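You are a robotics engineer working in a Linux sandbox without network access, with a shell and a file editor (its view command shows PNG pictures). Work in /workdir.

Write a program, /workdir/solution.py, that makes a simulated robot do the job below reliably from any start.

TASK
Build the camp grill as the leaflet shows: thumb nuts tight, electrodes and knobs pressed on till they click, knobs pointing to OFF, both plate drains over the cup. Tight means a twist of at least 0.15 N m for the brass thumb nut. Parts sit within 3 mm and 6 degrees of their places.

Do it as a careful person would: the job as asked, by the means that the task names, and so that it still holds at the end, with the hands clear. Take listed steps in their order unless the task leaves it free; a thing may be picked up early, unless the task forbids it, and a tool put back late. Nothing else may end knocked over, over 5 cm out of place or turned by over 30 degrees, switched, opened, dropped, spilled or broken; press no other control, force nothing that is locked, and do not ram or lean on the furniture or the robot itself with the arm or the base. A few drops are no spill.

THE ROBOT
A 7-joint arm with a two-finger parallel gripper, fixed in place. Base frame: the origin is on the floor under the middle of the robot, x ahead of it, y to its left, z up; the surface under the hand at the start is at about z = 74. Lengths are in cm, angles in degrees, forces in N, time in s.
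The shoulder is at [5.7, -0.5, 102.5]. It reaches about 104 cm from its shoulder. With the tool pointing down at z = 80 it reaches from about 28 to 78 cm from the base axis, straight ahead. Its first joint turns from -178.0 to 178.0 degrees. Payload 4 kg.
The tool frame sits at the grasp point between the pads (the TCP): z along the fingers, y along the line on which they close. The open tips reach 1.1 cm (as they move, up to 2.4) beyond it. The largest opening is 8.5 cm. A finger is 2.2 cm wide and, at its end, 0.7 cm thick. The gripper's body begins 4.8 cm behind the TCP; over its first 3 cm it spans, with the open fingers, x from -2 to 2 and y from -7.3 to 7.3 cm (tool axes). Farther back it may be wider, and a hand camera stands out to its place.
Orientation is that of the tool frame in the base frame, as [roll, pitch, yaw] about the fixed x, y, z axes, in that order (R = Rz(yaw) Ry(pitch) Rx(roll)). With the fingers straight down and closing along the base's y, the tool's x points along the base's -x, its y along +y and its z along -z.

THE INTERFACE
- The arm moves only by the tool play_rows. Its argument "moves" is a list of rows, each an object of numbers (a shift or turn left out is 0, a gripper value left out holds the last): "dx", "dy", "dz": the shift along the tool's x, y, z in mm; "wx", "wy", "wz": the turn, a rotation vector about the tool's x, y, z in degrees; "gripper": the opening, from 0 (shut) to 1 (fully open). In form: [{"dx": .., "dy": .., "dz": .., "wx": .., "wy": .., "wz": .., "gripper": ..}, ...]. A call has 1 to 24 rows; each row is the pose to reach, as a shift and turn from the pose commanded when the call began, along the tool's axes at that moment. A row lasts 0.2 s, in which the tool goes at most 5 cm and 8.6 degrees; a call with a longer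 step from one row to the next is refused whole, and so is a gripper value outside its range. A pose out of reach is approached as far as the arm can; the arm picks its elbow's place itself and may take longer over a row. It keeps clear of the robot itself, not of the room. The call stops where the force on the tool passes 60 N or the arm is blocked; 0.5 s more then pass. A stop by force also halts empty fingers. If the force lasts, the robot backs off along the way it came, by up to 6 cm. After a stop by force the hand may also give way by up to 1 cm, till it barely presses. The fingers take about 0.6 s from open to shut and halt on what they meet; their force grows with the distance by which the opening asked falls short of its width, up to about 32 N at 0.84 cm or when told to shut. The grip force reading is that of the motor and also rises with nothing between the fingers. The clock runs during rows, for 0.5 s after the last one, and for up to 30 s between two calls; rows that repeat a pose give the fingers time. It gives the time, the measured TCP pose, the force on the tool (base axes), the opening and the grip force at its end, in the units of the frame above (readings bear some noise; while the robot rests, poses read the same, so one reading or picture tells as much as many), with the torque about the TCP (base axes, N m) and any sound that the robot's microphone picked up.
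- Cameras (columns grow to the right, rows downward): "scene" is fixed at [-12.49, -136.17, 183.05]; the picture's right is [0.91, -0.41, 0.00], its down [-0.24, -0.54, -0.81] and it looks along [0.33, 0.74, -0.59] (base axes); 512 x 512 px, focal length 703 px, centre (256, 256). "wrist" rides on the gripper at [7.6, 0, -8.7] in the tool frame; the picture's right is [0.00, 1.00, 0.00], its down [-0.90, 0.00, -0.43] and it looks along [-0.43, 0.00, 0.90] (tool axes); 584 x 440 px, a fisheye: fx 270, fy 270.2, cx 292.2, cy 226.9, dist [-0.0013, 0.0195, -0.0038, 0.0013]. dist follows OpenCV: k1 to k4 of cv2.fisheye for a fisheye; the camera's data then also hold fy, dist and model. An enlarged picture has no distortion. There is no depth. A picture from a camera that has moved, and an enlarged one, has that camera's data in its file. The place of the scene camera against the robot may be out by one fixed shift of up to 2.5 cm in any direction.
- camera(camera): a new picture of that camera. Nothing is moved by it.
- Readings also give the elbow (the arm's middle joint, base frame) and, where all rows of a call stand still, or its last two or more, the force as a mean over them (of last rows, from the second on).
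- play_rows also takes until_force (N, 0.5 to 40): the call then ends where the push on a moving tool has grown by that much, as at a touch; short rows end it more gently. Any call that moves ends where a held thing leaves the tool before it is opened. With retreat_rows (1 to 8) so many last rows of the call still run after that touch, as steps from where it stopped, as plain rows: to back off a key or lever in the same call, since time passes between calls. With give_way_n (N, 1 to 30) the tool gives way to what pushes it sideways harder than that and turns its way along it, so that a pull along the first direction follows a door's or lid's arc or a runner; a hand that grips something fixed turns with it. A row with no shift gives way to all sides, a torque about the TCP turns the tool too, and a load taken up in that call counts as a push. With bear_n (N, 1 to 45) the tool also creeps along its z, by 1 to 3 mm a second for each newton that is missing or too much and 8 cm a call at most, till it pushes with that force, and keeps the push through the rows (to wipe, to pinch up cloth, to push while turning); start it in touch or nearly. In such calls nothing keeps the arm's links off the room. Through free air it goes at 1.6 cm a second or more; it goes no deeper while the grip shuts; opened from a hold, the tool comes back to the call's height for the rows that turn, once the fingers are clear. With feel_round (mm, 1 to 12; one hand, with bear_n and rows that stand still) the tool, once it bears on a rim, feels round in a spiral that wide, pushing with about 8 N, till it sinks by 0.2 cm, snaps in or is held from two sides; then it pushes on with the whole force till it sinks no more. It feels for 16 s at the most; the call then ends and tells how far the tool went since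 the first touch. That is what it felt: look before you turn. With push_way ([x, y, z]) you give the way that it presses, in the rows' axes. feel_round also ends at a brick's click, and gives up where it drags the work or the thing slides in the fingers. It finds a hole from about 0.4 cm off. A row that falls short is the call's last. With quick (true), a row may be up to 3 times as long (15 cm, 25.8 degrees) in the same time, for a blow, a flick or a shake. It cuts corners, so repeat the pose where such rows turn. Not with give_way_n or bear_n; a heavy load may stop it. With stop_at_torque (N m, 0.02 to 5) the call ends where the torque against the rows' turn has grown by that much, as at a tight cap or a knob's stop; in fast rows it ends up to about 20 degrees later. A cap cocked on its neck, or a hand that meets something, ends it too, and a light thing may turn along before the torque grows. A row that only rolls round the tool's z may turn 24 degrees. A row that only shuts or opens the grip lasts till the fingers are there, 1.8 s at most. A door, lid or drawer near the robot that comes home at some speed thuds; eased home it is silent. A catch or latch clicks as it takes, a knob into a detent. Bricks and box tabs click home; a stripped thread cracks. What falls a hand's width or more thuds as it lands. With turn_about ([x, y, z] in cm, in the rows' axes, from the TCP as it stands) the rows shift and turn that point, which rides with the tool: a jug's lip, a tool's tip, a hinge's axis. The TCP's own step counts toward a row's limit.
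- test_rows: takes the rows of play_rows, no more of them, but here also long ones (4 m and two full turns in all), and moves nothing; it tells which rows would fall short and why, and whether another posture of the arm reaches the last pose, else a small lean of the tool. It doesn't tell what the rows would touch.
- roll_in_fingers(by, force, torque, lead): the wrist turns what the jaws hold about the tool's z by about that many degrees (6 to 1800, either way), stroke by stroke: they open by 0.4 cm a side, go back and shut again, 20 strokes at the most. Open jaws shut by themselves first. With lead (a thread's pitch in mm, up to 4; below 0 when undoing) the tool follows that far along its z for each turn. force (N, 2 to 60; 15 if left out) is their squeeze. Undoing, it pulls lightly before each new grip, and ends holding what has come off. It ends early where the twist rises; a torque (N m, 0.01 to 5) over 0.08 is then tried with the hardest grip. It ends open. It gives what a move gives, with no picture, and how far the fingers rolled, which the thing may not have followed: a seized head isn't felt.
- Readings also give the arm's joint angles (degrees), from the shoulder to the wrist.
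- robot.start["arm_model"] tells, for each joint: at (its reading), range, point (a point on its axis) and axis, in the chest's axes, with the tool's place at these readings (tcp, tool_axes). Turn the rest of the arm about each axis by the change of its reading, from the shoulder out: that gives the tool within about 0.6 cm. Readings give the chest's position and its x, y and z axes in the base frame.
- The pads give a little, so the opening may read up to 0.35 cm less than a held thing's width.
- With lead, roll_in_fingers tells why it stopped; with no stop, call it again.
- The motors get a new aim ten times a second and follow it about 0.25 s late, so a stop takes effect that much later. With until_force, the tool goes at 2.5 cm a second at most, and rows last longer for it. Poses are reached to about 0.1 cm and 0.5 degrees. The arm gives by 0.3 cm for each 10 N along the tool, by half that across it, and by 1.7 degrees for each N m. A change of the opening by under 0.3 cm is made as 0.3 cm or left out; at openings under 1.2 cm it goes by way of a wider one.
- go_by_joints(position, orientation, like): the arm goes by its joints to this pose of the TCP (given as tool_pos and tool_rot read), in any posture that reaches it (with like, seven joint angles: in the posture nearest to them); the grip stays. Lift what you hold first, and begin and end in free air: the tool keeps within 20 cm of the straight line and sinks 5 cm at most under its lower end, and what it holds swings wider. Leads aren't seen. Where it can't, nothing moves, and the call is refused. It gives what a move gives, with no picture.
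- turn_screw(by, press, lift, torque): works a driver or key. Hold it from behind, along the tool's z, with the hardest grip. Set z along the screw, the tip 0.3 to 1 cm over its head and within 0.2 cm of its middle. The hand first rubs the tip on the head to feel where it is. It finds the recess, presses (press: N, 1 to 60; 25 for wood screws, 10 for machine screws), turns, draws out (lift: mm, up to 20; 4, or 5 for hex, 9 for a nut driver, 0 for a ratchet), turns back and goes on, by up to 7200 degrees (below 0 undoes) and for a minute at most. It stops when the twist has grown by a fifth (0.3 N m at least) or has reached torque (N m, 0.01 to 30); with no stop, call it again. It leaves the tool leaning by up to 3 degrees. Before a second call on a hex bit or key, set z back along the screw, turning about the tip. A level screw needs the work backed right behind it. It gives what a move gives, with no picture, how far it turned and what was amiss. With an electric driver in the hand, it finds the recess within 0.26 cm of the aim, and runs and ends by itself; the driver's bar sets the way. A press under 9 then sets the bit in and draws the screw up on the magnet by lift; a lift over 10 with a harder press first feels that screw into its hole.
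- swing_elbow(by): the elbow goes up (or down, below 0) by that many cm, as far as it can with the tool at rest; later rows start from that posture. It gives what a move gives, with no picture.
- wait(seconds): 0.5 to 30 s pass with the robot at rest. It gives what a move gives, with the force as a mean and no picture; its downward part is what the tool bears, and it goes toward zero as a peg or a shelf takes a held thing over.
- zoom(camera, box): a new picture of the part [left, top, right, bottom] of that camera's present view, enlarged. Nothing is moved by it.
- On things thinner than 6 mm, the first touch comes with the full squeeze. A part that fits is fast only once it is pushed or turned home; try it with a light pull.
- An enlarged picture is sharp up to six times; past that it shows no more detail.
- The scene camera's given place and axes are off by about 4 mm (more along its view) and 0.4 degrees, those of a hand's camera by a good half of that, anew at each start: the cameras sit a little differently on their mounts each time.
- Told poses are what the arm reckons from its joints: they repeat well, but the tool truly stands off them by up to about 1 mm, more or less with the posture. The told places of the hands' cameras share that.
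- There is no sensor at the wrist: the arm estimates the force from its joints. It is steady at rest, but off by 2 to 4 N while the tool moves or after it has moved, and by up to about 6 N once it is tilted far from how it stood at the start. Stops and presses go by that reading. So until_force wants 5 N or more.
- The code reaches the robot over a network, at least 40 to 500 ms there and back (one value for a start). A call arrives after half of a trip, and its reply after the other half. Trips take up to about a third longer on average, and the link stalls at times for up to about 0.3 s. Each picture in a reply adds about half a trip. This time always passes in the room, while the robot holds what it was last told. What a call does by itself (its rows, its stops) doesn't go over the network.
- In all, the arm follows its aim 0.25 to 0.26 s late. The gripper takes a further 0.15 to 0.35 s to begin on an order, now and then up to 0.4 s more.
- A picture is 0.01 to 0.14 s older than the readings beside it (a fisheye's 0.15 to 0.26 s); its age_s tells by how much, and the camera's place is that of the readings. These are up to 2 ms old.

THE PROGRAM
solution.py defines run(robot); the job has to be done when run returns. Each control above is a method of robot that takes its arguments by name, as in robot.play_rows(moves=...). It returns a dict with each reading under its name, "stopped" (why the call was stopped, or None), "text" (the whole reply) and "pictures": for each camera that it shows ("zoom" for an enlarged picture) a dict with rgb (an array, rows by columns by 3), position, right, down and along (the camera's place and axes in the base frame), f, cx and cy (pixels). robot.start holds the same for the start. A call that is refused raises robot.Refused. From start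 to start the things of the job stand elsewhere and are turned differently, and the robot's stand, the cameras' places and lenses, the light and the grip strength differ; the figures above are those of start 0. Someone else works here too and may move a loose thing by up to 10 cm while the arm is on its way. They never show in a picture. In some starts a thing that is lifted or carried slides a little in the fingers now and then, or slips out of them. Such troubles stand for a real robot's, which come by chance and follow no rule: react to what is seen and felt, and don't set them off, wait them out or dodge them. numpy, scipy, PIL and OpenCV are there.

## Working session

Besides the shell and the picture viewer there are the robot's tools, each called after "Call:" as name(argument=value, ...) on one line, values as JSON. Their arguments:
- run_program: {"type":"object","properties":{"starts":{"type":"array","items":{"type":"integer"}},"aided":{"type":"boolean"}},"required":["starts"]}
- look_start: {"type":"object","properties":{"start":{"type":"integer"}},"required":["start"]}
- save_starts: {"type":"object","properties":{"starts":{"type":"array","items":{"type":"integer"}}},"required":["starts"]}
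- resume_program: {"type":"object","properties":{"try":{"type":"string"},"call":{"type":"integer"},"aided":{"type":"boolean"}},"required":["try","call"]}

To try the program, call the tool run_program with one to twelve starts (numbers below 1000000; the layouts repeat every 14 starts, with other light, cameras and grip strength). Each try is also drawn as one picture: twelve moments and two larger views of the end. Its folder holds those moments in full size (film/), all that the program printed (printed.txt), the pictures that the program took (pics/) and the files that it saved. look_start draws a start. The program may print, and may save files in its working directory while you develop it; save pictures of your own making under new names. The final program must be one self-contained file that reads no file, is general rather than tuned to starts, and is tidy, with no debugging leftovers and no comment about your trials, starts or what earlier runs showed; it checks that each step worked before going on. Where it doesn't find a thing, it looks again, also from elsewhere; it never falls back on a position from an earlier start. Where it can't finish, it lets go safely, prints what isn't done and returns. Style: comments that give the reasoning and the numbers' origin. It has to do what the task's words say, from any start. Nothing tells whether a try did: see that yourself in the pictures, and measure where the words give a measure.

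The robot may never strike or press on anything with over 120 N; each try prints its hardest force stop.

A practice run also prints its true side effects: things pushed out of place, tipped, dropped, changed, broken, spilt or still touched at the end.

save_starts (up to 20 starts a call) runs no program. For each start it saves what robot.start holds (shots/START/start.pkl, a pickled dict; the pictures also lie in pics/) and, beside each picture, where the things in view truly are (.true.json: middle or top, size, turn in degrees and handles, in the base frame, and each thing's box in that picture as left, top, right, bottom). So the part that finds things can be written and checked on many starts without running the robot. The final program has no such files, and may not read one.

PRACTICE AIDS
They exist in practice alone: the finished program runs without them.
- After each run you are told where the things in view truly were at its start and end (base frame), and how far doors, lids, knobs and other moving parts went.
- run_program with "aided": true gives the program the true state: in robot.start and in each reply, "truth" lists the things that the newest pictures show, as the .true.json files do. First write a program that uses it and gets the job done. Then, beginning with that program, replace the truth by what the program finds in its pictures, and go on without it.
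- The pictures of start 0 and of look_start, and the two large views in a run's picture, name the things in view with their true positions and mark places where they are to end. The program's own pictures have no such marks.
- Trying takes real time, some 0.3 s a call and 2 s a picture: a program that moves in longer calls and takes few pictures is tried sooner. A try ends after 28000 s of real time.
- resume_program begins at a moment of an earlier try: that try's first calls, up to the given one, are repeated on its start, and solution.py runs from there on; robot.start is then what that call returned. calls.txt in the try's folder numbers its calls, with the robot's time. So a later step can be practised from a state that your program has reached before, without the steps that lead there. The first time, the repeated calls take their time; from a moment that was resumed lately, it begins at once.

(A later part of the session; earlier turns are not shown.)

```bash
cd /workdir; cat src/c_arm.py src/d_finder.py
```

```text
# ---------------------------------------------------------------- the arm

class Trouble(Exception):
    """A step did not work out; the caller may look again and retry."""


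class Dropped(Trouble):
    """The held thing has left the fingers."""


class Kinematics:
    """The arm as two links in an upright plane with the elbow up, used to plan only poses that it can take."""

    def __init__(self, start):
        model = start['arm_model']
        chest = pose(np.array(start['chest axes']).T, start['chest position'])
        points, axes = apply(chest, model['point']), unit(np.array(model['axis']) @ chest[:3, :3].T)
        self.limits = np.array(model['range'])
        self.column = points[0] * [1, 1, 0]
        self.shoulder = self.column + points[1, 2] * EZ
        self.upper, self.fore = abs((points[3] - points[1]) @ axes[2]), abs((points[5] - points[3]) @ axes[4])
        self.hand = abs((apply(chest, model['tcp']) - points[5]) @ axes[6])

    def polar(self, T):
        """A tool pose as bearing, radius and height about the first joint, lean (2) and the camera's heading.

        Straight lines in these numbers go round the robot and never cross the last joint's end stop.
        """
        bearing = heading(T[:3, 3] - self.column)
        R = rot(EZ, -bearing) @ T[:3, :3]
        lean = align(-EZ, R[:, 2])
        radius = np.linalg.norm((T[:3, 3] - self.column)[:2])
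        return np.array([bearing, radius, T[2, 3], *rotvec(lean)[:2], heading(lean.T @ R[:, 0])])

    def from_polar(self, v):
        lean = Rotation.from_rotvec([v[3], v[4], 0], degrees=True).as_matrix()
        return pose(rot(EZ, v[0]) @ lean @ hand_down(v[5]), self.column + v[1] * towards(v[0]) + v[2] * EZ)

    def joints(self, T):
        """The joint angles for a tool pose, or None where the wrist is out of the links' reach."""
        wrist = T[:3, 3] - self.hand * T[:3, 2] - self.shoulder
        span = np.linalg.norm(wrist)
        if not abs(self.upper - self.fore) < span < self.upper + self.fore:
            return None
        elbow = np.degrees(np.arccos((span ** 2 - self.upper ** 2 - self.fore ** 2) / (2 * self.upper * self.fore)))
        shoulder = angle(wrist, EZ) - np.degrees(np.arccos((span ** 2 + self.upper ** 2 - self.fore ** 2) / (2 * self.upper * span)))
        R = (rot(EZ, heading(wrist)) @ rot(EY, shoulder + elbow)).T @ T[:3, :3]
        return np.array([heading(wrist), shoulder, 0, elbow, -heading(R[:, 2]), angle(R[:, 2], EZ), heading(R[2])])

    def ease(self, T):
        """How many degrees the tightest joint has left; the elbow should also stay bent by 15 degrees."""
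        joints = self.joints(T)
        if joints is None:
            return -99.0
        turn = self.polar(T)[5]
        joints[6] = turn + wrap(joints[6] - turn)
        # The arm may hold its elbow out sideways, which takes up some of the last joint's range.
        return min(np.min([joints - self.limits[:, 0], self.limits[:, 1] - joints] - 8 * np.eye(7)[6]),
                   joints[3] - 15, 100 - abs(joints[4]), 176 - abs(turn))


class Arm:
    """Moves and pictures in terms of the pads' true pose, which is the told one times a fixed offset."""

    def __init__(self, robot):
        self.robot = robot
        self.model = Kinematics(robot.start)
        self.offset, self.mount = np.eye(4), np.eye(4)
        self.holding = False
        self.read(robot.start)
        self.lens = Picture(robot.start['pictures']['wrist'])
        self.camera = inv(self.told) @ self.lens.told

    def read(self, reply):
        self.reply = reply
        self.told = pose(Rotation.from_euler('xyz', reply['tool_rot'], degrees=True).as_matrix(), reply['tool_pos'])
        self.width, self.force = reply['grip_width'], np.array(reply['ft_force'])
        return reply

    @property
    def pose(self):
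        return self.told @ self.offset

    def play(self, poses, opening=None, **options):
        """One call of rows. They are reckoned from the measured pose, which also takes out the last move's error."""
        moves = []
        for T in poses:
            step = inv(self.told) @ T @ inv(self.offset)
            moves.append(dict(zip(('dx', 'dy', 'dz', 'wx', 'wy', 'wz'), np.r_[10 * step[:3, 3], rotvec(step)].tolist())))
            if opening is not None:
                moves[-1]['gripper'] = float(np.clip(opening / FULL_OPENING, 0, 1))
        before = self.width
        reply = self.read(self.robot.play_rows(moves=moves, **options))
        if self.holding and opening is None and self.width < before - min(0.6, 0.6 * self.holding):
            self.holding = False
            raise Dropped('it slipped out of the fingers')
        return reply

    def follow(self, path, speed=1.0, opening=None):
        """Goes through free air along finely spaced poses, gathering and losing speed over three rows."""
        # A row may be 5 cm and 8.6 degrees long; a tenth is kept in hand for the arm's own errors.
        rows = np.cumsum([0] + [max(np.linalg.norm((b - a)[:3, 3]) / 4.5, np.linalg.norm(rotvec(inv(a) @ b)) / 7.6) / speed + 1e-6
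                                for a, b in zip(path, path[1:])])
        for part in np.array_split(np.arange(len(path) - 1), int(rows[-1] // 17) + 1):
            start, end = rows[part[0]], rows[part[-1] + 1]
            count = next(n for n in range(1, 99) if sum(min(1, (i + 1) / 3, (n - i) / 3) for i in range(n)) >= end - start)
            steps = np.cumsum([min(1, (i + 1) / 3, (count - i) / 3) for i in range(count)])
            places = np.interp(start + steps / steps[-1] * (end - start), rows, np.arange(len(path)))
            poses = [between(path[int(x)], path[min(int(x) + 1, len(path) - 1)], x % 1) for x in places]
            reply = self.play(poses + poses[-1:] * int(end == rows[-1]), opening)
            if reply['stopped'] or 'out of reach' in reply['text']:
                raise Trouble(f"the arm was stopped on its way: {reply['stopped'] or 'out of reach'}")

    def go(self, T, speed=1.0, opening=None):
        self.follow([between(self.pose, T, t) for t in np.linspace(0, 1, 25)], speed, opening)

    def touch(self, T, force=7.0, pace=0.45, **options):
        """Goes straight on, by `pace` cm a row, till something pushes back; returns how many cm it fell short."""
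        start = self.pose
        way = (T - start)[:3, 3]
        count = int(np.clip(max(np.linalg.norm(way) / pace, np.linalg.norm(rotvec(inv(start) @ T)) / 4) + 1, 1, 23))
        self.play([between(start, T, (i + 1) / count) for i in range(count)], until_force=force, **options)
        return float((T - self.pose)[:3, 3] @ unit(way))

    def grip(self, opening):
        self.holding = False
        self.play([self.pose], opening)

    def reset(self, T):
        """Goes to a pose by the joints, which brings the elbow back into the upright plane."""
        told = T @ inv(self.offset)
        self.read(self.robot.go_by_joints(position=told[:3, 3].tolist(), like=self.model.joints(told).tolist(),
                                          orientation=Rotation.from_matrix(told[:3, :3]).as_euler('xyz', degrees=True).tolist()))

    def look(self, points=None):
        """A wrist picture, enlarged round these points if there are any."""
        if points is None:
            data = self.robot.camera(camera='wrist')['pictures']['wrist']
        else:
            self.lens.told, self.lens.mount = self.told @ self.camera, self.mount
            pixels, size = self.lens.pixel(points), np.array(self.lens.rgb.shape[1::-1])
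            low, high = (np.clip(x, 0.12 * size, 0.88 * size) for x in (pixels.min(0), pixels.max(0)))
            half = np.maximum((high - low) / 2 + 6, size / 12)  # more than six times shows no more detail
            box = np.r_[np.maximum((low + high) / 2 - half, 0), np.minimum((low + high) / 2 + half, size)]
            data = self.robot.zoom(camera='wrist', box=box.tolist())['pictures']['zoom']
        picture = Picture(data, self.mount)
        picture.blockers = [(hand_shape(round(max(self.width, self.holding), 1)), self.pose, 0.08)]
        return picture


# ---------------------------------------------------------------- finding things by colour, in views laid flat

def ramp(x, low, high):
    return np.clip((x - low) / (high - low), 0, 1)


def outline_of(picture, solids, T):
    """A mask of the pixels that these solids cover."""
    mask = np.zeros(picture.rgb.shape[:2], np.uint8)
    for solid in solids:
        ends = solid.corners[:, None], solid.corners[None]
        points = np.concatenate([(ends[0] + (ends[1] - ends[0]) * t).reshape(-1, 3) for t in (0.25, 0.5, 1)]) \
            if len(solid.corners) <= 12 else solid.corners
        cv2.fillConvexPoly(mask, cv2.convexHull(picture.pixel(apply(T, points)).clip(-3000, 3000).astype(np.int32)), 1)
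    return mask


def log_colours(picture):
    r, g, b = np.log(picture.rgb.astype(np.float32) + 3).transpose(2, 0, 1)
    return g, r - g, b - g


def wood_colour(pictures):
    """The table's colour: that of the lighter half of all warm pixels, as the floor is of a darker wood."""
    g, red, blue = np.concatenate([np.reshape(log_colours(p), (3, -1))[:, ::7] for p in pictures], axis=1)
    warm = (red - blue > 0.45) & (blue < -0.25)
    warm &= g >= np.median(g[warm])
    return np.median([g[warm], red[warm], blue[warm]], axis=1)


def colours_of(picture, shown, wood):
    """Each pixel's share in a few colour classes, judged against the table's wood so that light and cast drop out.

    In logarithms against that wood, anything grey has 0.4 more blue and 0.2 less red than green,
    the box's paint 0.45 less red, brass 0.2 to 0.6 less blue, and the black plates 1.1 less of all.
    """
    g, red, blue = (a - float(b) for a, b in zip(log_colours(picture), wood))
    weight = (shown & (abs(red) < 0.08) & (abs(blue) < 0.1)) * np.exp(5 * g).clip(0, 1.5)
    near = [cv2.blur(cv2.blur(x, (81, 81)), (81, 81)) for x in (weight * g, weight)]
    light = g - near[0] / (near[1] + 0.02)
    detail = g - cv2.blur(g, (11, 11))
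    neutral, brass, dim = ramp(blue, 0.13, 0.28), ramp(-blue, 0.07, 0.22) * ramp(-red, -0.3, -0.2), ramp(-light, 0.4, 0.75)
    green = ramp(-red, 0.28, 0.38) * ramp(-blue, -0.5, -0.4)
    return {'wood': (1 - neutral) * (1 - brass) * (1 - dim) * ramp(-red, -0.16, -0.08), 'brass': brass, 'green': green,
            'neutral': neutral * (1 - green), 'grey': neutral * (1 - green) * (1 - dim), 'dark': dim * ramp(blue, 0.05, 0.2) * (1 - green),
            'white': neutral * ramp(light, -0.1, 0.12), 'red': ramp(red, 0.12, 0.35),
            'hole': ramp(-detail, 0.15, 0.5), 'shine': ramp(detail, 0.05, 0.3) * ramp(blue, 0.05, 0.2), 'brightness': g}


def patch(x0, x1, y0, y1, count=4):
    return np.array([(x, y) for x in np.linspace(x0, x1, count) for y in np.linspace(y0, y1, count)])


def frame(x, y0, y1):
    return np.array([p for p in patch(-x, x, y0, y1, 7) if abs(p[0]) == x or p[1] in (y0, y1)])


def ring(r, y=0.0):
    return circle(0, y, 0, r, 12)[:, :2]


def flanks(x, y0, y1):
    return np.array([(s * x, y) for s in (-1, 1) for y in np.linspace(y0, y1, 8)])


def rails(half, *ys):
    return np.array([(x, y) for x in np.linspace(-half, half, 12) for y in ys])


# How each thing looks from above: the height at which to lay the views flat, the step of the search (cm, degrees),
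# and regions of its own frame with the colour that they show (~ for "anything but"). The first one holds the origin.
LOOKS = {
    'box': (5.0, 1.0, 6, [('neutral', patch(-13, 13, -4, 10)), ('green', patch(-14, -4, -11.5, -7)), ('green', patch(4, 14, -11.5, -7))]),
    'leaflet': (0.3, 0.5, 3, [('grey', rails(20, 0.5)), ('grey', patch(-19, 19, 1, 9, 7)), ('~neutral', rails(20, -0.9))]),
    'plate': (2.0, 0.75, 6, [('dark', patch(-6.9, 6.9, -7.6, 8.8, 7)), ('~dark', frame(8.9, -9.6, 10.8))]),
    'tent': (1.4, 0.5, 10, [('neutral', patch(-2, 2, -4.3, 4.3)), ('dark', patch(-2, 2, -4.3, 4.3)), ('~neutral', frame(3.2, -5.7, 5.7))]),
    'knob': (2.7, 0.25, 10, [('neutral', patch(-1, 1, -1, 0.1)), ('red', patch(-0.1, 0.1, 0.55, 0.9, 2)), ('dark', patch(-0.2, 0.2, -1.3, 0, 3)),
                             ('grey', flanks(1.15, -0.5, 0.5))]),
    'burner': (1.7, 0.25, 4, [('neutral', patch(-0.3, 0.3, -5.5, 6.6, 9)), ('~neutral', flanks(1.8, -6, 6.5)), ('~neutral', patch(0, 0, 8, 8.5, 2))]),
    'cup': (3.5, 0.25, 10, [('neutral', patch(-2.4, 2.4, -1.5, 1.5)), ('~neutral', frame(3.6, -2.7, 2.7)), ('shine', frame(2.66, -1.76, 1.76))]),
    'guards': (8.55, 0.25, 2, [('shine', rails(4.3, 0)), ('shine', rails(4.3, RACK_PITCH)), ('shine', rails(7.2, -RACK_PITCH)),
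                               ('~shine', rails(4.3, -4.4, -2.6, -0.9, 0.9, 2.6, 4.4)), ('~shine', flanks(7, 0, 0))]),
    'back guard': (8.55, 0.25, 2, [('shine', rails(7.2, 0)), ('~shine', rails(7.2, -0.9, 0.9))]),
    'side guard': (8.55, 0.25, 3, [('shine', rails(4.3, 0)), ('~shine', rails(4.3, -0.9, 0.9)), ('~shine', flanks(7, -0.1, 0.1))]),
    'block': (1.8, 0.25, 5, [('wood', patch(-1.2, 1.2, -1.2, 1.2)), ('hole', ring(0.12) + (BLOCK_HOLE_X, 0)), ('hole', ring(0.12) - (BLOCK_HOLE_X, 0)),
                             ('wood', frame(3.5, -1.3, 1.3))]),
    'nut': (1.7, 0.25, 360, [('brass', ring(0.7)), ('~brass', ring(2.2)), ('~neutral', ring(0.8))]),
    'electrode': (0.9, 0.25, 15, [('white', patch(-0.3, 0.3, 0.25, 1.5)), ('~neutral', flanks(1.3, -1, 2)), ('neutral', patch(0, 0, -0.8, -0.2, 3)),
                                  ('~white', ring(2.6, 0.5))]),
}
CELL = 0.25


class Overview:
    """Wrist pictures of a stretch of the table, from which things are picked out one by one."""

    def __init__(self, pictures, low, high, level, wood):
        self.pictures, self.low, self.level = pictures, np.array(low[:2], float), level
        self.size = np.ceil(np.subtract(high[:2], low[:2])).astype(int)
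        self.shown, self.log = [], []
        for picture in pictures:
            rows, columns = np.indices(picture.rgb.shape[:2])
            # A fisheye picture is black beyond about 64 degrees from its axis.
            shown = np.hypot(columns - picture.centre[0], rows - picture.centre[1]) < (9 if picture.dist is None else 1.08) * picture.focal[0]
            for shape, T, _ in picture.blockers:
                ahead = [s for s in shape.solids if apply(inv(picture.pose) @ T, s.corners)[:, 2].min() > 0.5]
                shown &= cv2.dilate(outline_of(picture, ahead, T), np.ones((7, 7))) == 0
            self.shown.append(shown)
            picture.colours = colours_of(picture, shown, wood)
        self.area = np.ones(self.size * round(1 / CELL), bool)

    def remove(self, shape, T):
        """Blanks a thing that is accounted for, so that no other is found in its place."""
        for picture, shown in zip(self.pictures, self.shown):
            covered = cv2.findNonZero(outline_of(picture, shape.solids, T))
            if covered is not None:
                shown &= cv2.dilate(cv2.fillConvexPoly(np.zeros(shown.shape, np.uint8), cv2.convexHull(covered), 1), np.ones((5, 5))) == 0

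    def flat(self, names, height):
        """Maps (x by y) of these colours at a height over the table; near and steep views count most."""
        x, y = np.meshgrid(*(a + 0.5 + np.arange(n) for a, n in zip(self.low, self.size)), indexing='ij')
        points = np.stack([x, y, np.full(x.shape, self.level + height)], -1)
        maps, total = {name: 0 for name in names}, 1e-4
        for picture, shown in zip(self.pictures, self.shown):
            pixels, weight = (cv2.resize(a.astype(np.float32), self.area.shape[::-1]) for a in
                              (picture.pixel(points), (40 / np.linalg.norm(points - picture.eye, axis=-1)) ** 8))
            weight = weight * picture.inside(pixels, 2) * (sample(shown.astype(np.uint8), pixels) > 0)
            total = total + weight
            maps = {name: maps[name] + weight * sample(picture.colours[name], pixels) for name in names}
        return {name: (maps[name] / total * self.area).astype(np.float32) for name in names}

    def keep_to_table(self):
        """Limits the search to the rectangle round the large, light, even stretches of wood."""
        maps = self.flat(['wood', 'brightness'], 0)
        step = cv2.morphologyEx(cv2.blur(maps['brightness'], (3, 3)), cv2.MORPH_GRADIENT, np.ones((5, 5)))
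        wood = cv2.morphologyEx(((maps['wood'] > 0.6) & (step < 0.15)).astype(np.uint8), cv2.MORPH_OPEN, np.ones((9, 9)))
        _, labels, stats, _ = cv2.connectedComponentsWithStats(wood)
        large = 1 + np.flatnonzero(stats[1:, cv2.CC_STAT_AREA] > 0.1 * stats[1:, cv2.CC_STAT_AREA].max())
        bright = np.array([np.percentile(maps['brightness'][labels == i], 80) for i in large])
        large = large[bright > bright.max() - 0.3]
        corners = cv2.boxPoints(cv2.minAreaRect(cv2.findNonZero(np.isin(labels, large).astype(np.uint8))))
        self.area = cv2.fillConvexPoly(np.zeros_like(wood), corners.astype(np.int32), 1) > 0
        return self.low + CELL * corners[:, ::-1]

    def bare_places(self):
        """Points, 2 cm apart, round which the table is plain wood for 3 cm."""
        maps = self.flat(['wood', 'brightness'], 0)
        step = cv2.morphologyEx(cv2.blur(maps['brightness'], (3, 3)), cv2.MORPH_GRADIENT, np.ones((5, 5)))
        plain = cv2.erode(((maps['wood'] > 0.7) & (step < 0.11)).astype(np.uint8), np.ones((25, 25)))
        return lifted(self.low + 8 * CELL * np.argwhere(plain[::8, ::8]), self.level)

    def candidates(self, look, most):
        """The best places for a look, as (score, pose on the table)."""
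        height, step, turn, regions = LOOKS[look]
        maps = self.flat({name.lstrip('~') for name, _ in regions}, height)
        stride = round(step / CELL)
        seeds = cv2.blur(maps[regions[0][0]], (5, 5))[::stride, ::stride]
        if look == 'block':
            seeds = seeds * cv2.dilate(maps['hole'], np.ones((19, 19)))
        places = np.argwhere(seeds > 0.25 * seeds.max() + 0.01) * stride
        if not len(places):
            return []
        yaws = np.arange(0, 360, turn)
        scores = np.ones((len(places), len(yaws)), np.float32)
        for name, points in regions:
            offsets = np.array([points @ rot(EZ, yaw)[:2, :2].T for yaw in yaws]) / CELL
            live = np.nonzero(scores > 0.3 * scores.max())
            mean = np.concatenate([sample(maps[name.lstrip('~')], (places[i, None] + offsets[j])[..., ::-1]).mean(1) for i, j in
                                   zip(*(np.array_split(k, 1 + len(k) // 30000) for k in live))])
            kept = scores[live] * (1 - mean if name[0] == '~' else mean)
            scores[:] = 0
            scores[live] = kept
            if not kept.any():
                return []
        best, found = scores.max(1), []
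        while len(found) < most and best.max() > 0:
            i = best.argmax()
            found.append((float(best[i]), flat_pose(*(self.low + CELL * (places[i] + 0.5)), self.level, yaws[scores[i].argmax()])))
            apart = (places - places[i]) * CELL @ found[-1][1][:2, :2]
            best[(np.abs(apart) < np.abs(regions[0][1]).max(0) + 1.8).all(1)] = 0
        return found


# ---------------------------------------------------------------- from a likely place to a thing with a pose

class Thing:
    def __init__(self, kind, T):
        self.kind, self.shape, self.pose = kind, SHAPES[kind], T
        self.placed = False

    @property
    def middle(self):
        return apply(self.pose, self.shape.middle)

    @property
    def corners(self):
        return apply(self.pose, self.shape.corners)

    def freedom(self, shift, turn):
        """How it may be off while it rests: burners also slope in their cradle, and guards lean in their rack."""
        own = {'burner': [(0, 0, 0.2, 0, 0, 0), (0, 0, 0, 2, 0, 0), (0, 0, 0, 0, 4, 0)],
               'guard': [(2 * shift, 0, 0, 0, 0, 0), (0, 0, 0, 2, 0, 0)]}.get(self.kind.split()[-1], np.zeros((0, 6)))
        return np.r_[on_table(shift, turn), in_axes(self.pose, own)]


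def in_axes(T, twists):
    return (np.reshape(twists, (-1, 2, 3)) @ T[:3, :3].T).reshape(-1, 6)


LYING = pose(rot(EX, -90), (0, 0, 0.65))  # an electrode on its side, pin along y
HALF_TURNS = [flat_pose(0, 0, 0, yaw) for yaw in (0, 180)]
IN_RACK = [(kind, flat_pose(0, i * RACK_PITCH, RACK_FLOOR)) for i, kind in ((-1, 'back guard'), (0, 'side guard'), (1, 'side guard'))]

# What a look may turn out to be: each choice is a list of kinds with their poses in the look's frame.
READINGS = {
    'plate': [[(kind, flat_pose(0, 0.6, 0, yaw) @ flat_pose(0, -0.6, 0))] for kind in ('flat plate', 'ribbed plate') for yaw in (0, 90, 180, 270)],
    'guards': [[(kind, turn @ T) for kind, T in IN_RACK] for turn in HALF_TURNS],
    'back guard': [[('back guard', flat_pose(0, 0, RACK_FLOOR))]],
    'side guard': [[('side guard', flat_pose(0, 0, RACK_FLOOR))]],
    'burner': [[('burner', flat_pose(0, 0.3, 0) @ turn @ rest)] for turn in HALF_TURNS for rest in (flat_pose(0, 0, 0.9), pose(rot(EX, 4), (0, 0, 1.5)))],
    'nut': [[('nut', flat_pose(0, 0, 0, yaw))] for yaw in (0, 30)],
    'electrode': [[('electrode', flat_pose(0, 0.9, 0) @ turn @ flat_pose(0, -0.9, 0) @ LYING)] for turn in HALF_TURNS],
}
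# How far a look's place and turn may be off (cm, degrees): long things slide along their look.
VAGUE = {'box': (0.8, 3), 'leaflet': (1.5, 2), 'plate': (0.6, 3), 'burner': (0.7, 2), 'guards': (0.6, 2), 'nut': (0.3, 12),
         'knob': (0.3, 12), 'electrode': (0.3, 10)}
OUTLINE = {'plate': lambda p: (np.abs(p[:, 2] - 1.3) > 0.25) | (np.abs(p[:, 0]) > 6.2) | (p[:, 1] < -7)}  # all but the faint ribs


def lifted(points, z):
    return np.c_[points, np.full(len(points), z)]


# Small spots that tell a thing's front from its back, and the plates apart: drain lip, brass ring, pointer, shank.
SIGNS = {
    'flat plate': [('dark', lifted(patch(5.3, 6.7, -9.2, -8.7), 1.12))],
    'ribbed plate': [('dark', lifted(patch(-6.7, -5.3, -9.2, -8.7), 1.12))],
    'burner': [('~neutral', lifted(patch(-0.2, 0.2, -6.8, -6.45), 0.92)), ('neutral', lifted(flanks(0.7, 4.4, 6.4), 0.22))],
    'knob': [('red', lifted(patch(-0.08, 0.08, 0.55, 0.95), 2.77))],
    'electrode': [('neutral', lifted(patch(-0.1, 0.1, -0.34, -0.34), -0.6)), ('neutral', lifted(patch(-0.1, 0.1, -0.34, -0.34), -0.9)),
                  ('~neutral', lifted(flanks(0.35, -0.1, -0.1), 2.5))],
}


def signs_shown(thing, pictures):
    """A factor from 0.2 to 1 for each of the thing's signs; a sign that no picture shows counts half."""
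    factor = 1.0
    for name, spots in SIGNS.get(thing.kind, ()):
        seen, points = [0.5], apply(thing.pose, spots)
        for picture in pictures:
            pixels = picture.pixel(points)
            free = picture.inside(pixels) & ~picture.blocked(points) & ~thing.shape.hides(spots, apply(inv(thing.pose), picture.eye))
            seen += list(sample(picture.colours[name.lstrip('~')], pixels[None])[0][free])
        factor *= 0.2 + 0.8 * (1 - np.mean(seen) if name[0] == '~' else np.mean(seen))
    return factor


def best_views(pictures, thing, most):
    middle = thing.middle[None]
    views = [p for p in pictures if p.inside(p.pixel(middle), 8)[0] and not p.blocked(middle)[0]]
    return sorted(views, key=lambda p: np.linalg.norm(p.eye - middle))[:most]


def recognise(overview, look, count):
    """The best `count` sets of things with this look, by their colours and by how their edges fit, with their scores."""
    found = []
    for colour, T in overview.candidates(look, count + 2):
        if len(found) >= count and colour < 0.5 * found[count - 1][2]:
            break
        tried = []
        for reading in READINGS.get(look, [[(look, np.eye(4))]]):
            things, fits, signs = [Thing(kind, T @ rest) for kind, rest in reading], [], 1.0
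            for thing in things:
                views = best_views(overview.pictures, thing, 4)
                thing.pose, shown, _ = fit(thing.shape, thing.pose, views[:3], thing.freedom(*VAGUE.get(look, (0.4, 5))), keep=OUTLINE.get(look))
                fits.append(shown)
                signs *= signs_shown(thing, views)
            tried.append((np.mean(fits) * signs, np.mean(fits), things))
        _, shown, things = max(tried, key=lambda x: x[0])
        found.append((shown * np.sqrt(colour), things, colour))
        overview.log.append((look, round(colour, 2), [f'{x[1]:.2f}/{x[0] / (x[1] + 1e-9):.2f}' for x in tried]))
    chosen = []
    for score, things, _ in sorted(found, key=lambda x: -x[0]):
        if all(np.linalg.norm((things[0].middle - other[0].middle)[:2]) > 1.5 for _, other in chosen):
            chosen.append((score, things))
    return chosen[:count]
```

```bash
cd /workdir; cat src/e_world.py src/f_plans.py
```

```text
# ---------------------------------------------------------------- what stands where, and what the hand may touch

def cloud(shape, spacing):
    """Points all over a shape, from the lines between the corners of each solid."""
    points = []
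    for solid in shape.solids:
        corners = solid.corners[::1 + len(solid.corners) // 40]
        shares = np.linspace(0, 1, int(2 * solid.radius / spacing) + 2)[:, None, None, None]
        points.append((corners[:, None] * shares + corners[None] * (1 - shares)).reshape(-1, 3))
    points = np.concatenate(points)
    cells, first = np.unique(np.floor(points / spacing), axis=0, return_index=True)
    return np.r_[points[first], shape.corners]


@functools.lru_cache(64)
def finger_cloud(opening):
    return cloud(Shape(hand_shape(opening).solids[1:], (), 5.0), 0.45)


@functools.lru_cache(16)
def thing_cloud(kind):
    return cloud(SHAPES[kind], 1.5)


WRIST_CLOUD = cloud(WRIST, 1.5)


class Relief:
    """The height of everything on the table, as maps in which the things are grown sideways by a few margins."""
    CELL, LOW, SIZE = 0.2, np.array([-60.0, -120.0]), (950, 1200)
    MARGINS = (0.8, 0.4, 0.0)

    def __init__(self, things, level):
        self.level = level
        heights = np.full(self.SIZE, level, np.float32)
        for thing in things:
            for solid in thing.shape.solids:
                cells = (apply(thing.pose, solid.corners)[:, :2] - self.LOW) / self.CELL
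                (i0, j0), (i1, j1) = np.clip([cells.min(0), cells.max(0) + 2], 0, self.SIZE).astype(int)
                normals = solid.planes[:, :3] @ thing.pose[:3, :3].T
                room = (normals @ thing.pose[:3, 3] - solid.planes[:, 3] + 0.03
                        - (self.LOW + self.CELL * np.mgrid[i0:i1, j0:j1].transpose(1, 2, 0)) @ normals[:, :2].T)
                slope = np.where(np.abs(normals[:, 2]) < 1e-4, 1e-4, normals[:, 2])
                top, bottom = (room / slope)[..., slope > 0].min(-1), (room / slope)[..., slope < 0].max(-1)
                heights[i0:i1, j0:j1] = np.maximum(heights[i0:i1, j0:j1], np.where(top > bottom, top, level))
        self.maps = {margin: cv2.dilate(heights, cv2.getStructuringElement(cv2.MORPH_ELLIPSE, (2 * round(margin / self.CELL) + 1,) * 2))
                     for margin in (*self.MARGINS, 1.6)}

    def above(self, points, margin):
        """How far the lowest of these points is above what lies under it."""
        i, j = np.clip(np.rint((points[:, :2] - self.LOW) / self.CELL), 0, np.subtract(self.SIZE, 1)).astype(int).T
        return float((points[:, 2] - self.maps[margin][i, j]).min())

    def room(self, T, opening):
        """The margin that the fingers have round them at this pose, or None where the hand would touch."""
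        wrist = apply(T, WRIST_CLOUD)
        # The low wooden stands, up to 2 cm high, may be missing from the maps.
        if wrist[:, 2].min() > self.level + 2 and self.above(wrist, 0.8) > 0.2:
            fingers = apply(T, finger_cloud(round(opening, 1)))
            return next((margin for margin in self.MARGINS if self.above(fingers, margin) > -0.02), None)


class World:
    def __init__(self, level, wood):
        self.level, self.wood = level, wood
        self.things = []
        self.bare = np.zeros((0, 3))  # places where the table was seen to be clear

    def all(self, kind):
        return [thing for thing in self.things if thing.kind == kind]

    def relief(self, without=None):
        return Relief([thing for thing in self.things if thing is not without], self.level)


def route(model, relief, start, goal, opening, load=None):
    """Finely spaced poses from start to goal: up, round the robot and down, as low and as direct as is clear.

    load holds the points of a carried thing in the tool frame.
    """
    a, b = model.polar(start), model.polar(goal)
    points = np.r_[WRIST_CLOUD, finger_cloud(round(opening, 1))[::6], np.zeros((0, 3)) if load is None else load]
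    # Near its ends the way may be as tight as the ends themselves are.
    ends = [(T, min(1.5, relief.above(apply(T, points), 1.6)) - 0.1) for T in (start, goal)]
    for rise, radius in sorted(itertools.product((0, 3, 6, 10, 15, 22), (99, 64, 52, 42)), key=lambda x: x[0] + (99 - x[1]) / 6):
        tops = [np.r_[v[0], min(v[1], radius), max(a[2], b[2]) + rise, v[3:]] for v in (a, b)]
        for top in tops:
            top[3:5] *= 1 if radius > 60 else 0.4
        stops = [a, *tops, b]
        path = [start] + [model.from_polar(u + (v - u) * t) for u, v in zip(stops, stops[1:])
                          for t in np.linspace(0, 1, int(np.abs((v - u) / [2, 1.5, 1.5, 3, 3, 6]).max()) + 2)[1:]]
        least = min(0, model.ease(start), model.ease(goal)) - 1
        if all(model.ease(T) > least and relief.above(apply(T, points), 1.6) >
               min([1.5] + [gap for end, gap in ends if np.linalg.norm((T - end)[:2, 3]) < 1]) for T in path):
            return path
    raise Trouble('there is no clear way')


# ---------------------------------------------------------------- grasps, and the moves that take a thing to its place

class Grasp:
    """A tool pose in a thing's frame. `gap` is the opening on the way in; `cost` ranks it among the others."""

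    def __init__(self, point, camera_heading, lean, width, lowest, gap, cost=0.0, rest=np.eye(4), final=True):
        # A lean turns the tool about the closing line, above 0 with the camera up. The pads' lowest corner comes down
        # to `lowest`, and the stretch of the pads that lies at the point's height is centred on the point.
        R = hand_down(camera_heading) @ rot(EY, lean)
        end = tip(width)
        outline = np.array([(-1.1, 0, end - PAD_LENGTH), (-1.1, 0, end), (1.1, 0, end), (1.1, 0, end - PAD_LENGTH)]) @ R.T
        outline = np.linspace(outline, np.roll(outline, -1, axis=0), 80).reshape(-1, 3)
        lift = lowest - outline[:, 2].min()
        along = outline[outline[:, 2] + lift < point[2]] @ towards(camera_heading)
        along = along[outline[outline[:, 2] + lift < point[2], 2] + lift > point[2] - 0.06]
        place = np.array([point[0], point[1], lift]) - (along.min() + along.max()) / 2 * towards(camera_heading)
        self.pose = inv(rest) @ pose(R, place)
        self.width, self.gap, self.final = width, min(gap, FULL_OPENING), final
        self.cost = cost + abs(lean) / 10


def plate_grasps(s):
    """The rim is pinched with one pad inside; the outer side rim is nearest to the plate's weight and always free."""
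    return [Grasp(point, way + turn, lean, 0.35, 1.3, 1.7, cost)
            for point, way, cost in (((-s * 7.38, 0.6, 2), 90, 0), ((0, 9.33, 2), 0, 2)) for turn in (0, 180) for lean in (0,)]


def guard_grasps(half):
    return [Grasp((x, 0, 7.4), 0, lean, 0.3, 6.7, 2.0, abs(x) / 2) for x, lean in ((0, 0), (-1, 15), (-2, 30))]


GRASPS = {
    'burner': [Grasp((0, -0.9, 0), way, lean, 1.8, -0.68, 3.4, cost) for way, cost in ((90, 0), (-90, 2)) for lean in (0, -12, 12, 25)],
    'nut': [Grasp((0, 0, 1.5), 0, 0, 2.15, 0.95, 4.0)] +
           [Grasp((0, 0, 1.3), 0, lean, 2.15, 0.3, 4.0, final=False) for lean in (-15, 15, 30, 42, 54)],
    # Lying, the electrode is taken from over its pin, so that the hand is still above it once it stands.
    'electrode': [Grasp((0, 1.0, 0.65), 90 * np.sign(-lean or 1), lean, 1.3, 0.12, 2.8, -abs(lean) / 10 + cost, LYING)
                  for lean, cost in ((-40, 1), (-35, 1.5), (50, 1), (57, 1.5))] +
                 [Grasp((0, 0.85, 0.65), way, lean, 1.3, 0.15, 2.8, 0, LYING, False) for way in (90, -90) for lean in (0, -15, 15, 30, 42)] +
                 [Grasp((0, 0, 1.0), 0, lean, 1.3, 0.3, 2.6) for lean in (0, 12, 24)],
    'tent': [Grasp((0, y, 0.6), 90, lean, 4.82, 0.15, 6.4, abs(y) / 2) for y in (0, -1.6, 1.6) for lean in (0, -12, 15, 30)],
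    'knob': [Grasp((0, -0.1, 2.3), way, lean, 1.14, 1.78, 3.0, final=abs(lean) < 20) for way in (90, -90) for lean in (0, 15, 30)] +
            [Grasp((0, 0, 0.6), way, lean, 3.82, 0.15, 5.6, 2, final=False) for way in range(0, 360, 45) for lean in (0, 20, 35, 48)],
    'cup': [Grasp((0, 0, 3.3), 90, lean, 5.6, 2.5, 7.2, final=lean < 20) for lean in (0, 15)] +
           [Grasp((0, 0, 2.5), way, lean, width, 1.5, width + 1.8, 1, final=False) for way, width in ((90, 5.6), (0, 3.8)) for lean in (0, 20, 35, 48)],
    'flat plate': plate_grasps(1), 'ribbed plate': plate_grasps(-1),
    'back guard': guard_grasps(8.9), 'side guard': guard_grasps(5.8),
}
# Turns about its own z that leave a thing looking the same.
TWINS = {'nut': 6, 'electrode': 24, 'tent': 2, 'cup': 2, 'back guard': 2, 'side guard': 2}
HOVER = 7.0


class Place:
    """A pose for a thing: `final` in the grill, a `hole` of the wooden block, or else on the table."""

    def __init__(self, T, final=False, hole=None):
        self.pose, self.final, self.hole = T, final, hole


def holds(model, relief, kind, place, setting):
    """For each grasp that works at a place: its cost there, and the thing's pose that goes with it."""
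    count, found = TWINS.get(kind, 1), {}
    for index, grasp in enumerate(GRASPS[kind]):
        if place.final and not grasp.final:
            continue
        for k in range(count):
            T = place.pose @ flat_pose(0, 0, 0, 360 * k / count)
            tool = T @ grasp.pose
            if abs(tool[2, 1]) > 0.13 or tool[2, 2] > -0.5:
                continue
            ease = min(model.ease(tool), model.ease(shifted(tool, HOVER * EZ)))
            if ease > 0:
                # A thing is set down with the fingers opened by only 0.3 cm a side, and may drop the last bit into a hole.
                room = relief.room(shifted(tool, 0.35 * EZ * (setting and kind == 'electrode')), grasp.width + 0.6 if setting else grasp.gap)
                if room is not None:
                    cost = grasp.cost / 2 + 4 * (0.8 - room) + max(0, 25 - ease) / 6 + abs(model.polar(tool)[5]) / 300
                    found[index] = min(found.get(index, (99, None)), (cost, T), key=lambda x: x[0])
    return found


def resting_places(world, model, relief, thing, goal):
    """Where a thing may be set down on its way, to be taken afresh: on bare table, or an electrode in the block."""
    reach = np.linalg.norm((world.bare - model.column)[:, :2], axis=1)
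    order = np.argsort(np.abs(reach - 56) + 0.15 * np.linalg.norm(world.bare - thing.middle, axis=1))
    rest = LYING if thing.kind == 'electrode' else flat_pose(0, 0, -thing.shape.corners[:, 2].min())
    spots, places = [], []
    for spot in world.bare[order]:
        round_it = np.concatenate([circle(*spot[:2], world.level + 0.1, r) for r in np.arange(0, thing.shape.radius + 3, 1.5)])
        if all(np.linalg.norm(spot - other) > 9 for other in spots) and relief.above(round_it, 1.6) > 0:
            spots.append(spot)
            places += [Place(flat_pose(*spot, heading(spot - model.column) + yaw) @ rest) for yaw in range(0, 360, 45)]
            if len(spots) == 3:
                break
    if thing.kind == 'electrode':
        places += [Place(stand.pose @ flat_pose(x, 0, BLOCK_TOP), hole=stand) for stand in world.all('block') for x in (-BLOCK_HOLE_X, BLOCK_HOLE_X)]
    return places


def plan(world, model, thing, goal):
    """The cheapest chain of moves to the goal, as (grasp, pose when taken, place, pose when set down) for each move."""
    relief = world.relief(without=thing)
    here = holds(model, relief, thing.kind, Place(thing.pose), False)
    there = holds(model, relief, thing.kind, goal, True)

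    def move(taken, set_down, place):
        shared = [(taken[i][0] + set_down[i][0] + 6, i) for i in taken if i in set_down]
        cost, i = min(shared, default=(np.inf, None))
        return cost, [] if i is None else [(GRASPS[thing.kind][i], taken[i][1], place, set_down[i][1])]

    best = move(here, there, goal)
    if best[0] > 15 and here and there:
        stops = [(place, holds(model, relief, thing.kind, place, True), holds(model, relief, thing.kind, place, False))
                 for place in resting_places(world, model, relief, thing, goal)]
        reached = [move(here, set_down, place) for place, set_down, _ in stops]
        for _ in range(2):
            for (cost, chain), (_, _, taken) in zip(list(reached), stops):
                last = move(taken, there, goal)
                best = min(best, (cost + last[0], chain + last[1]), key=lambda x: x[0])
                for k, (place, set_down, _) in enumerate(stops):
                    step = move(taken, set_down, place)
                    reached[k] = min(reached[k], (cost + step[0], chain + step[1]), key=lambda x: x[0])
    if not np.isfinite(best[0]):
        raise Trouble(f'the hand cannot take the {thing.kind} where it lies' if not here else f'the {thing.kind} cannot be brought to its place')
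    return best


# The leaflet's steps 2 to 9, each with its kind and its pose in the box's frame.
STEPS = [('burner', flat_pose(s * BURNER_X, STUD_Y - TAB_HOLE_Y, BURNER_Z)) for s in (-1, 1)] + \
        [('nut', flat_pose(s * BURNER_X, STUD_Y, BURNER_Z + 0.2)) for s in (-1, 1)] + \
        [('electrode', flat_pose(s * SOCKET_X, SOCKET_Y, SOCKET_TOP)) for s in (-1, 1)] + \
        [('tent', flat_pose(s * BURNER_X, 0.11, SADDLE_TOP)) for s in (-1, 1)] + \
        [('knob', flat_pose(s * STEM_X, STEM_Y, DECK_TOP + 0.53)) for s in (-1, 1)] + \
        [('cup', flat_pose(0, RECESS_Y, 3.0))] + \
        [('flat plate', flat_pose(-7.7, 2.08, RIM_TOP - 0.8)), ('ribbed plate', flat_pose(7.7, 2.08, RIM_TOP - 0.8))] + \
        [('back guard', flat_pose(0, BACK_SLOT_Y, CLIP_FLOOR))] + \
        [('side guard', flat_pose(s * SIDE_SLOT_X, SIDE_SLOT_Y, CLIP_FLOOR, 90)) for s in (-1, 1)]
```

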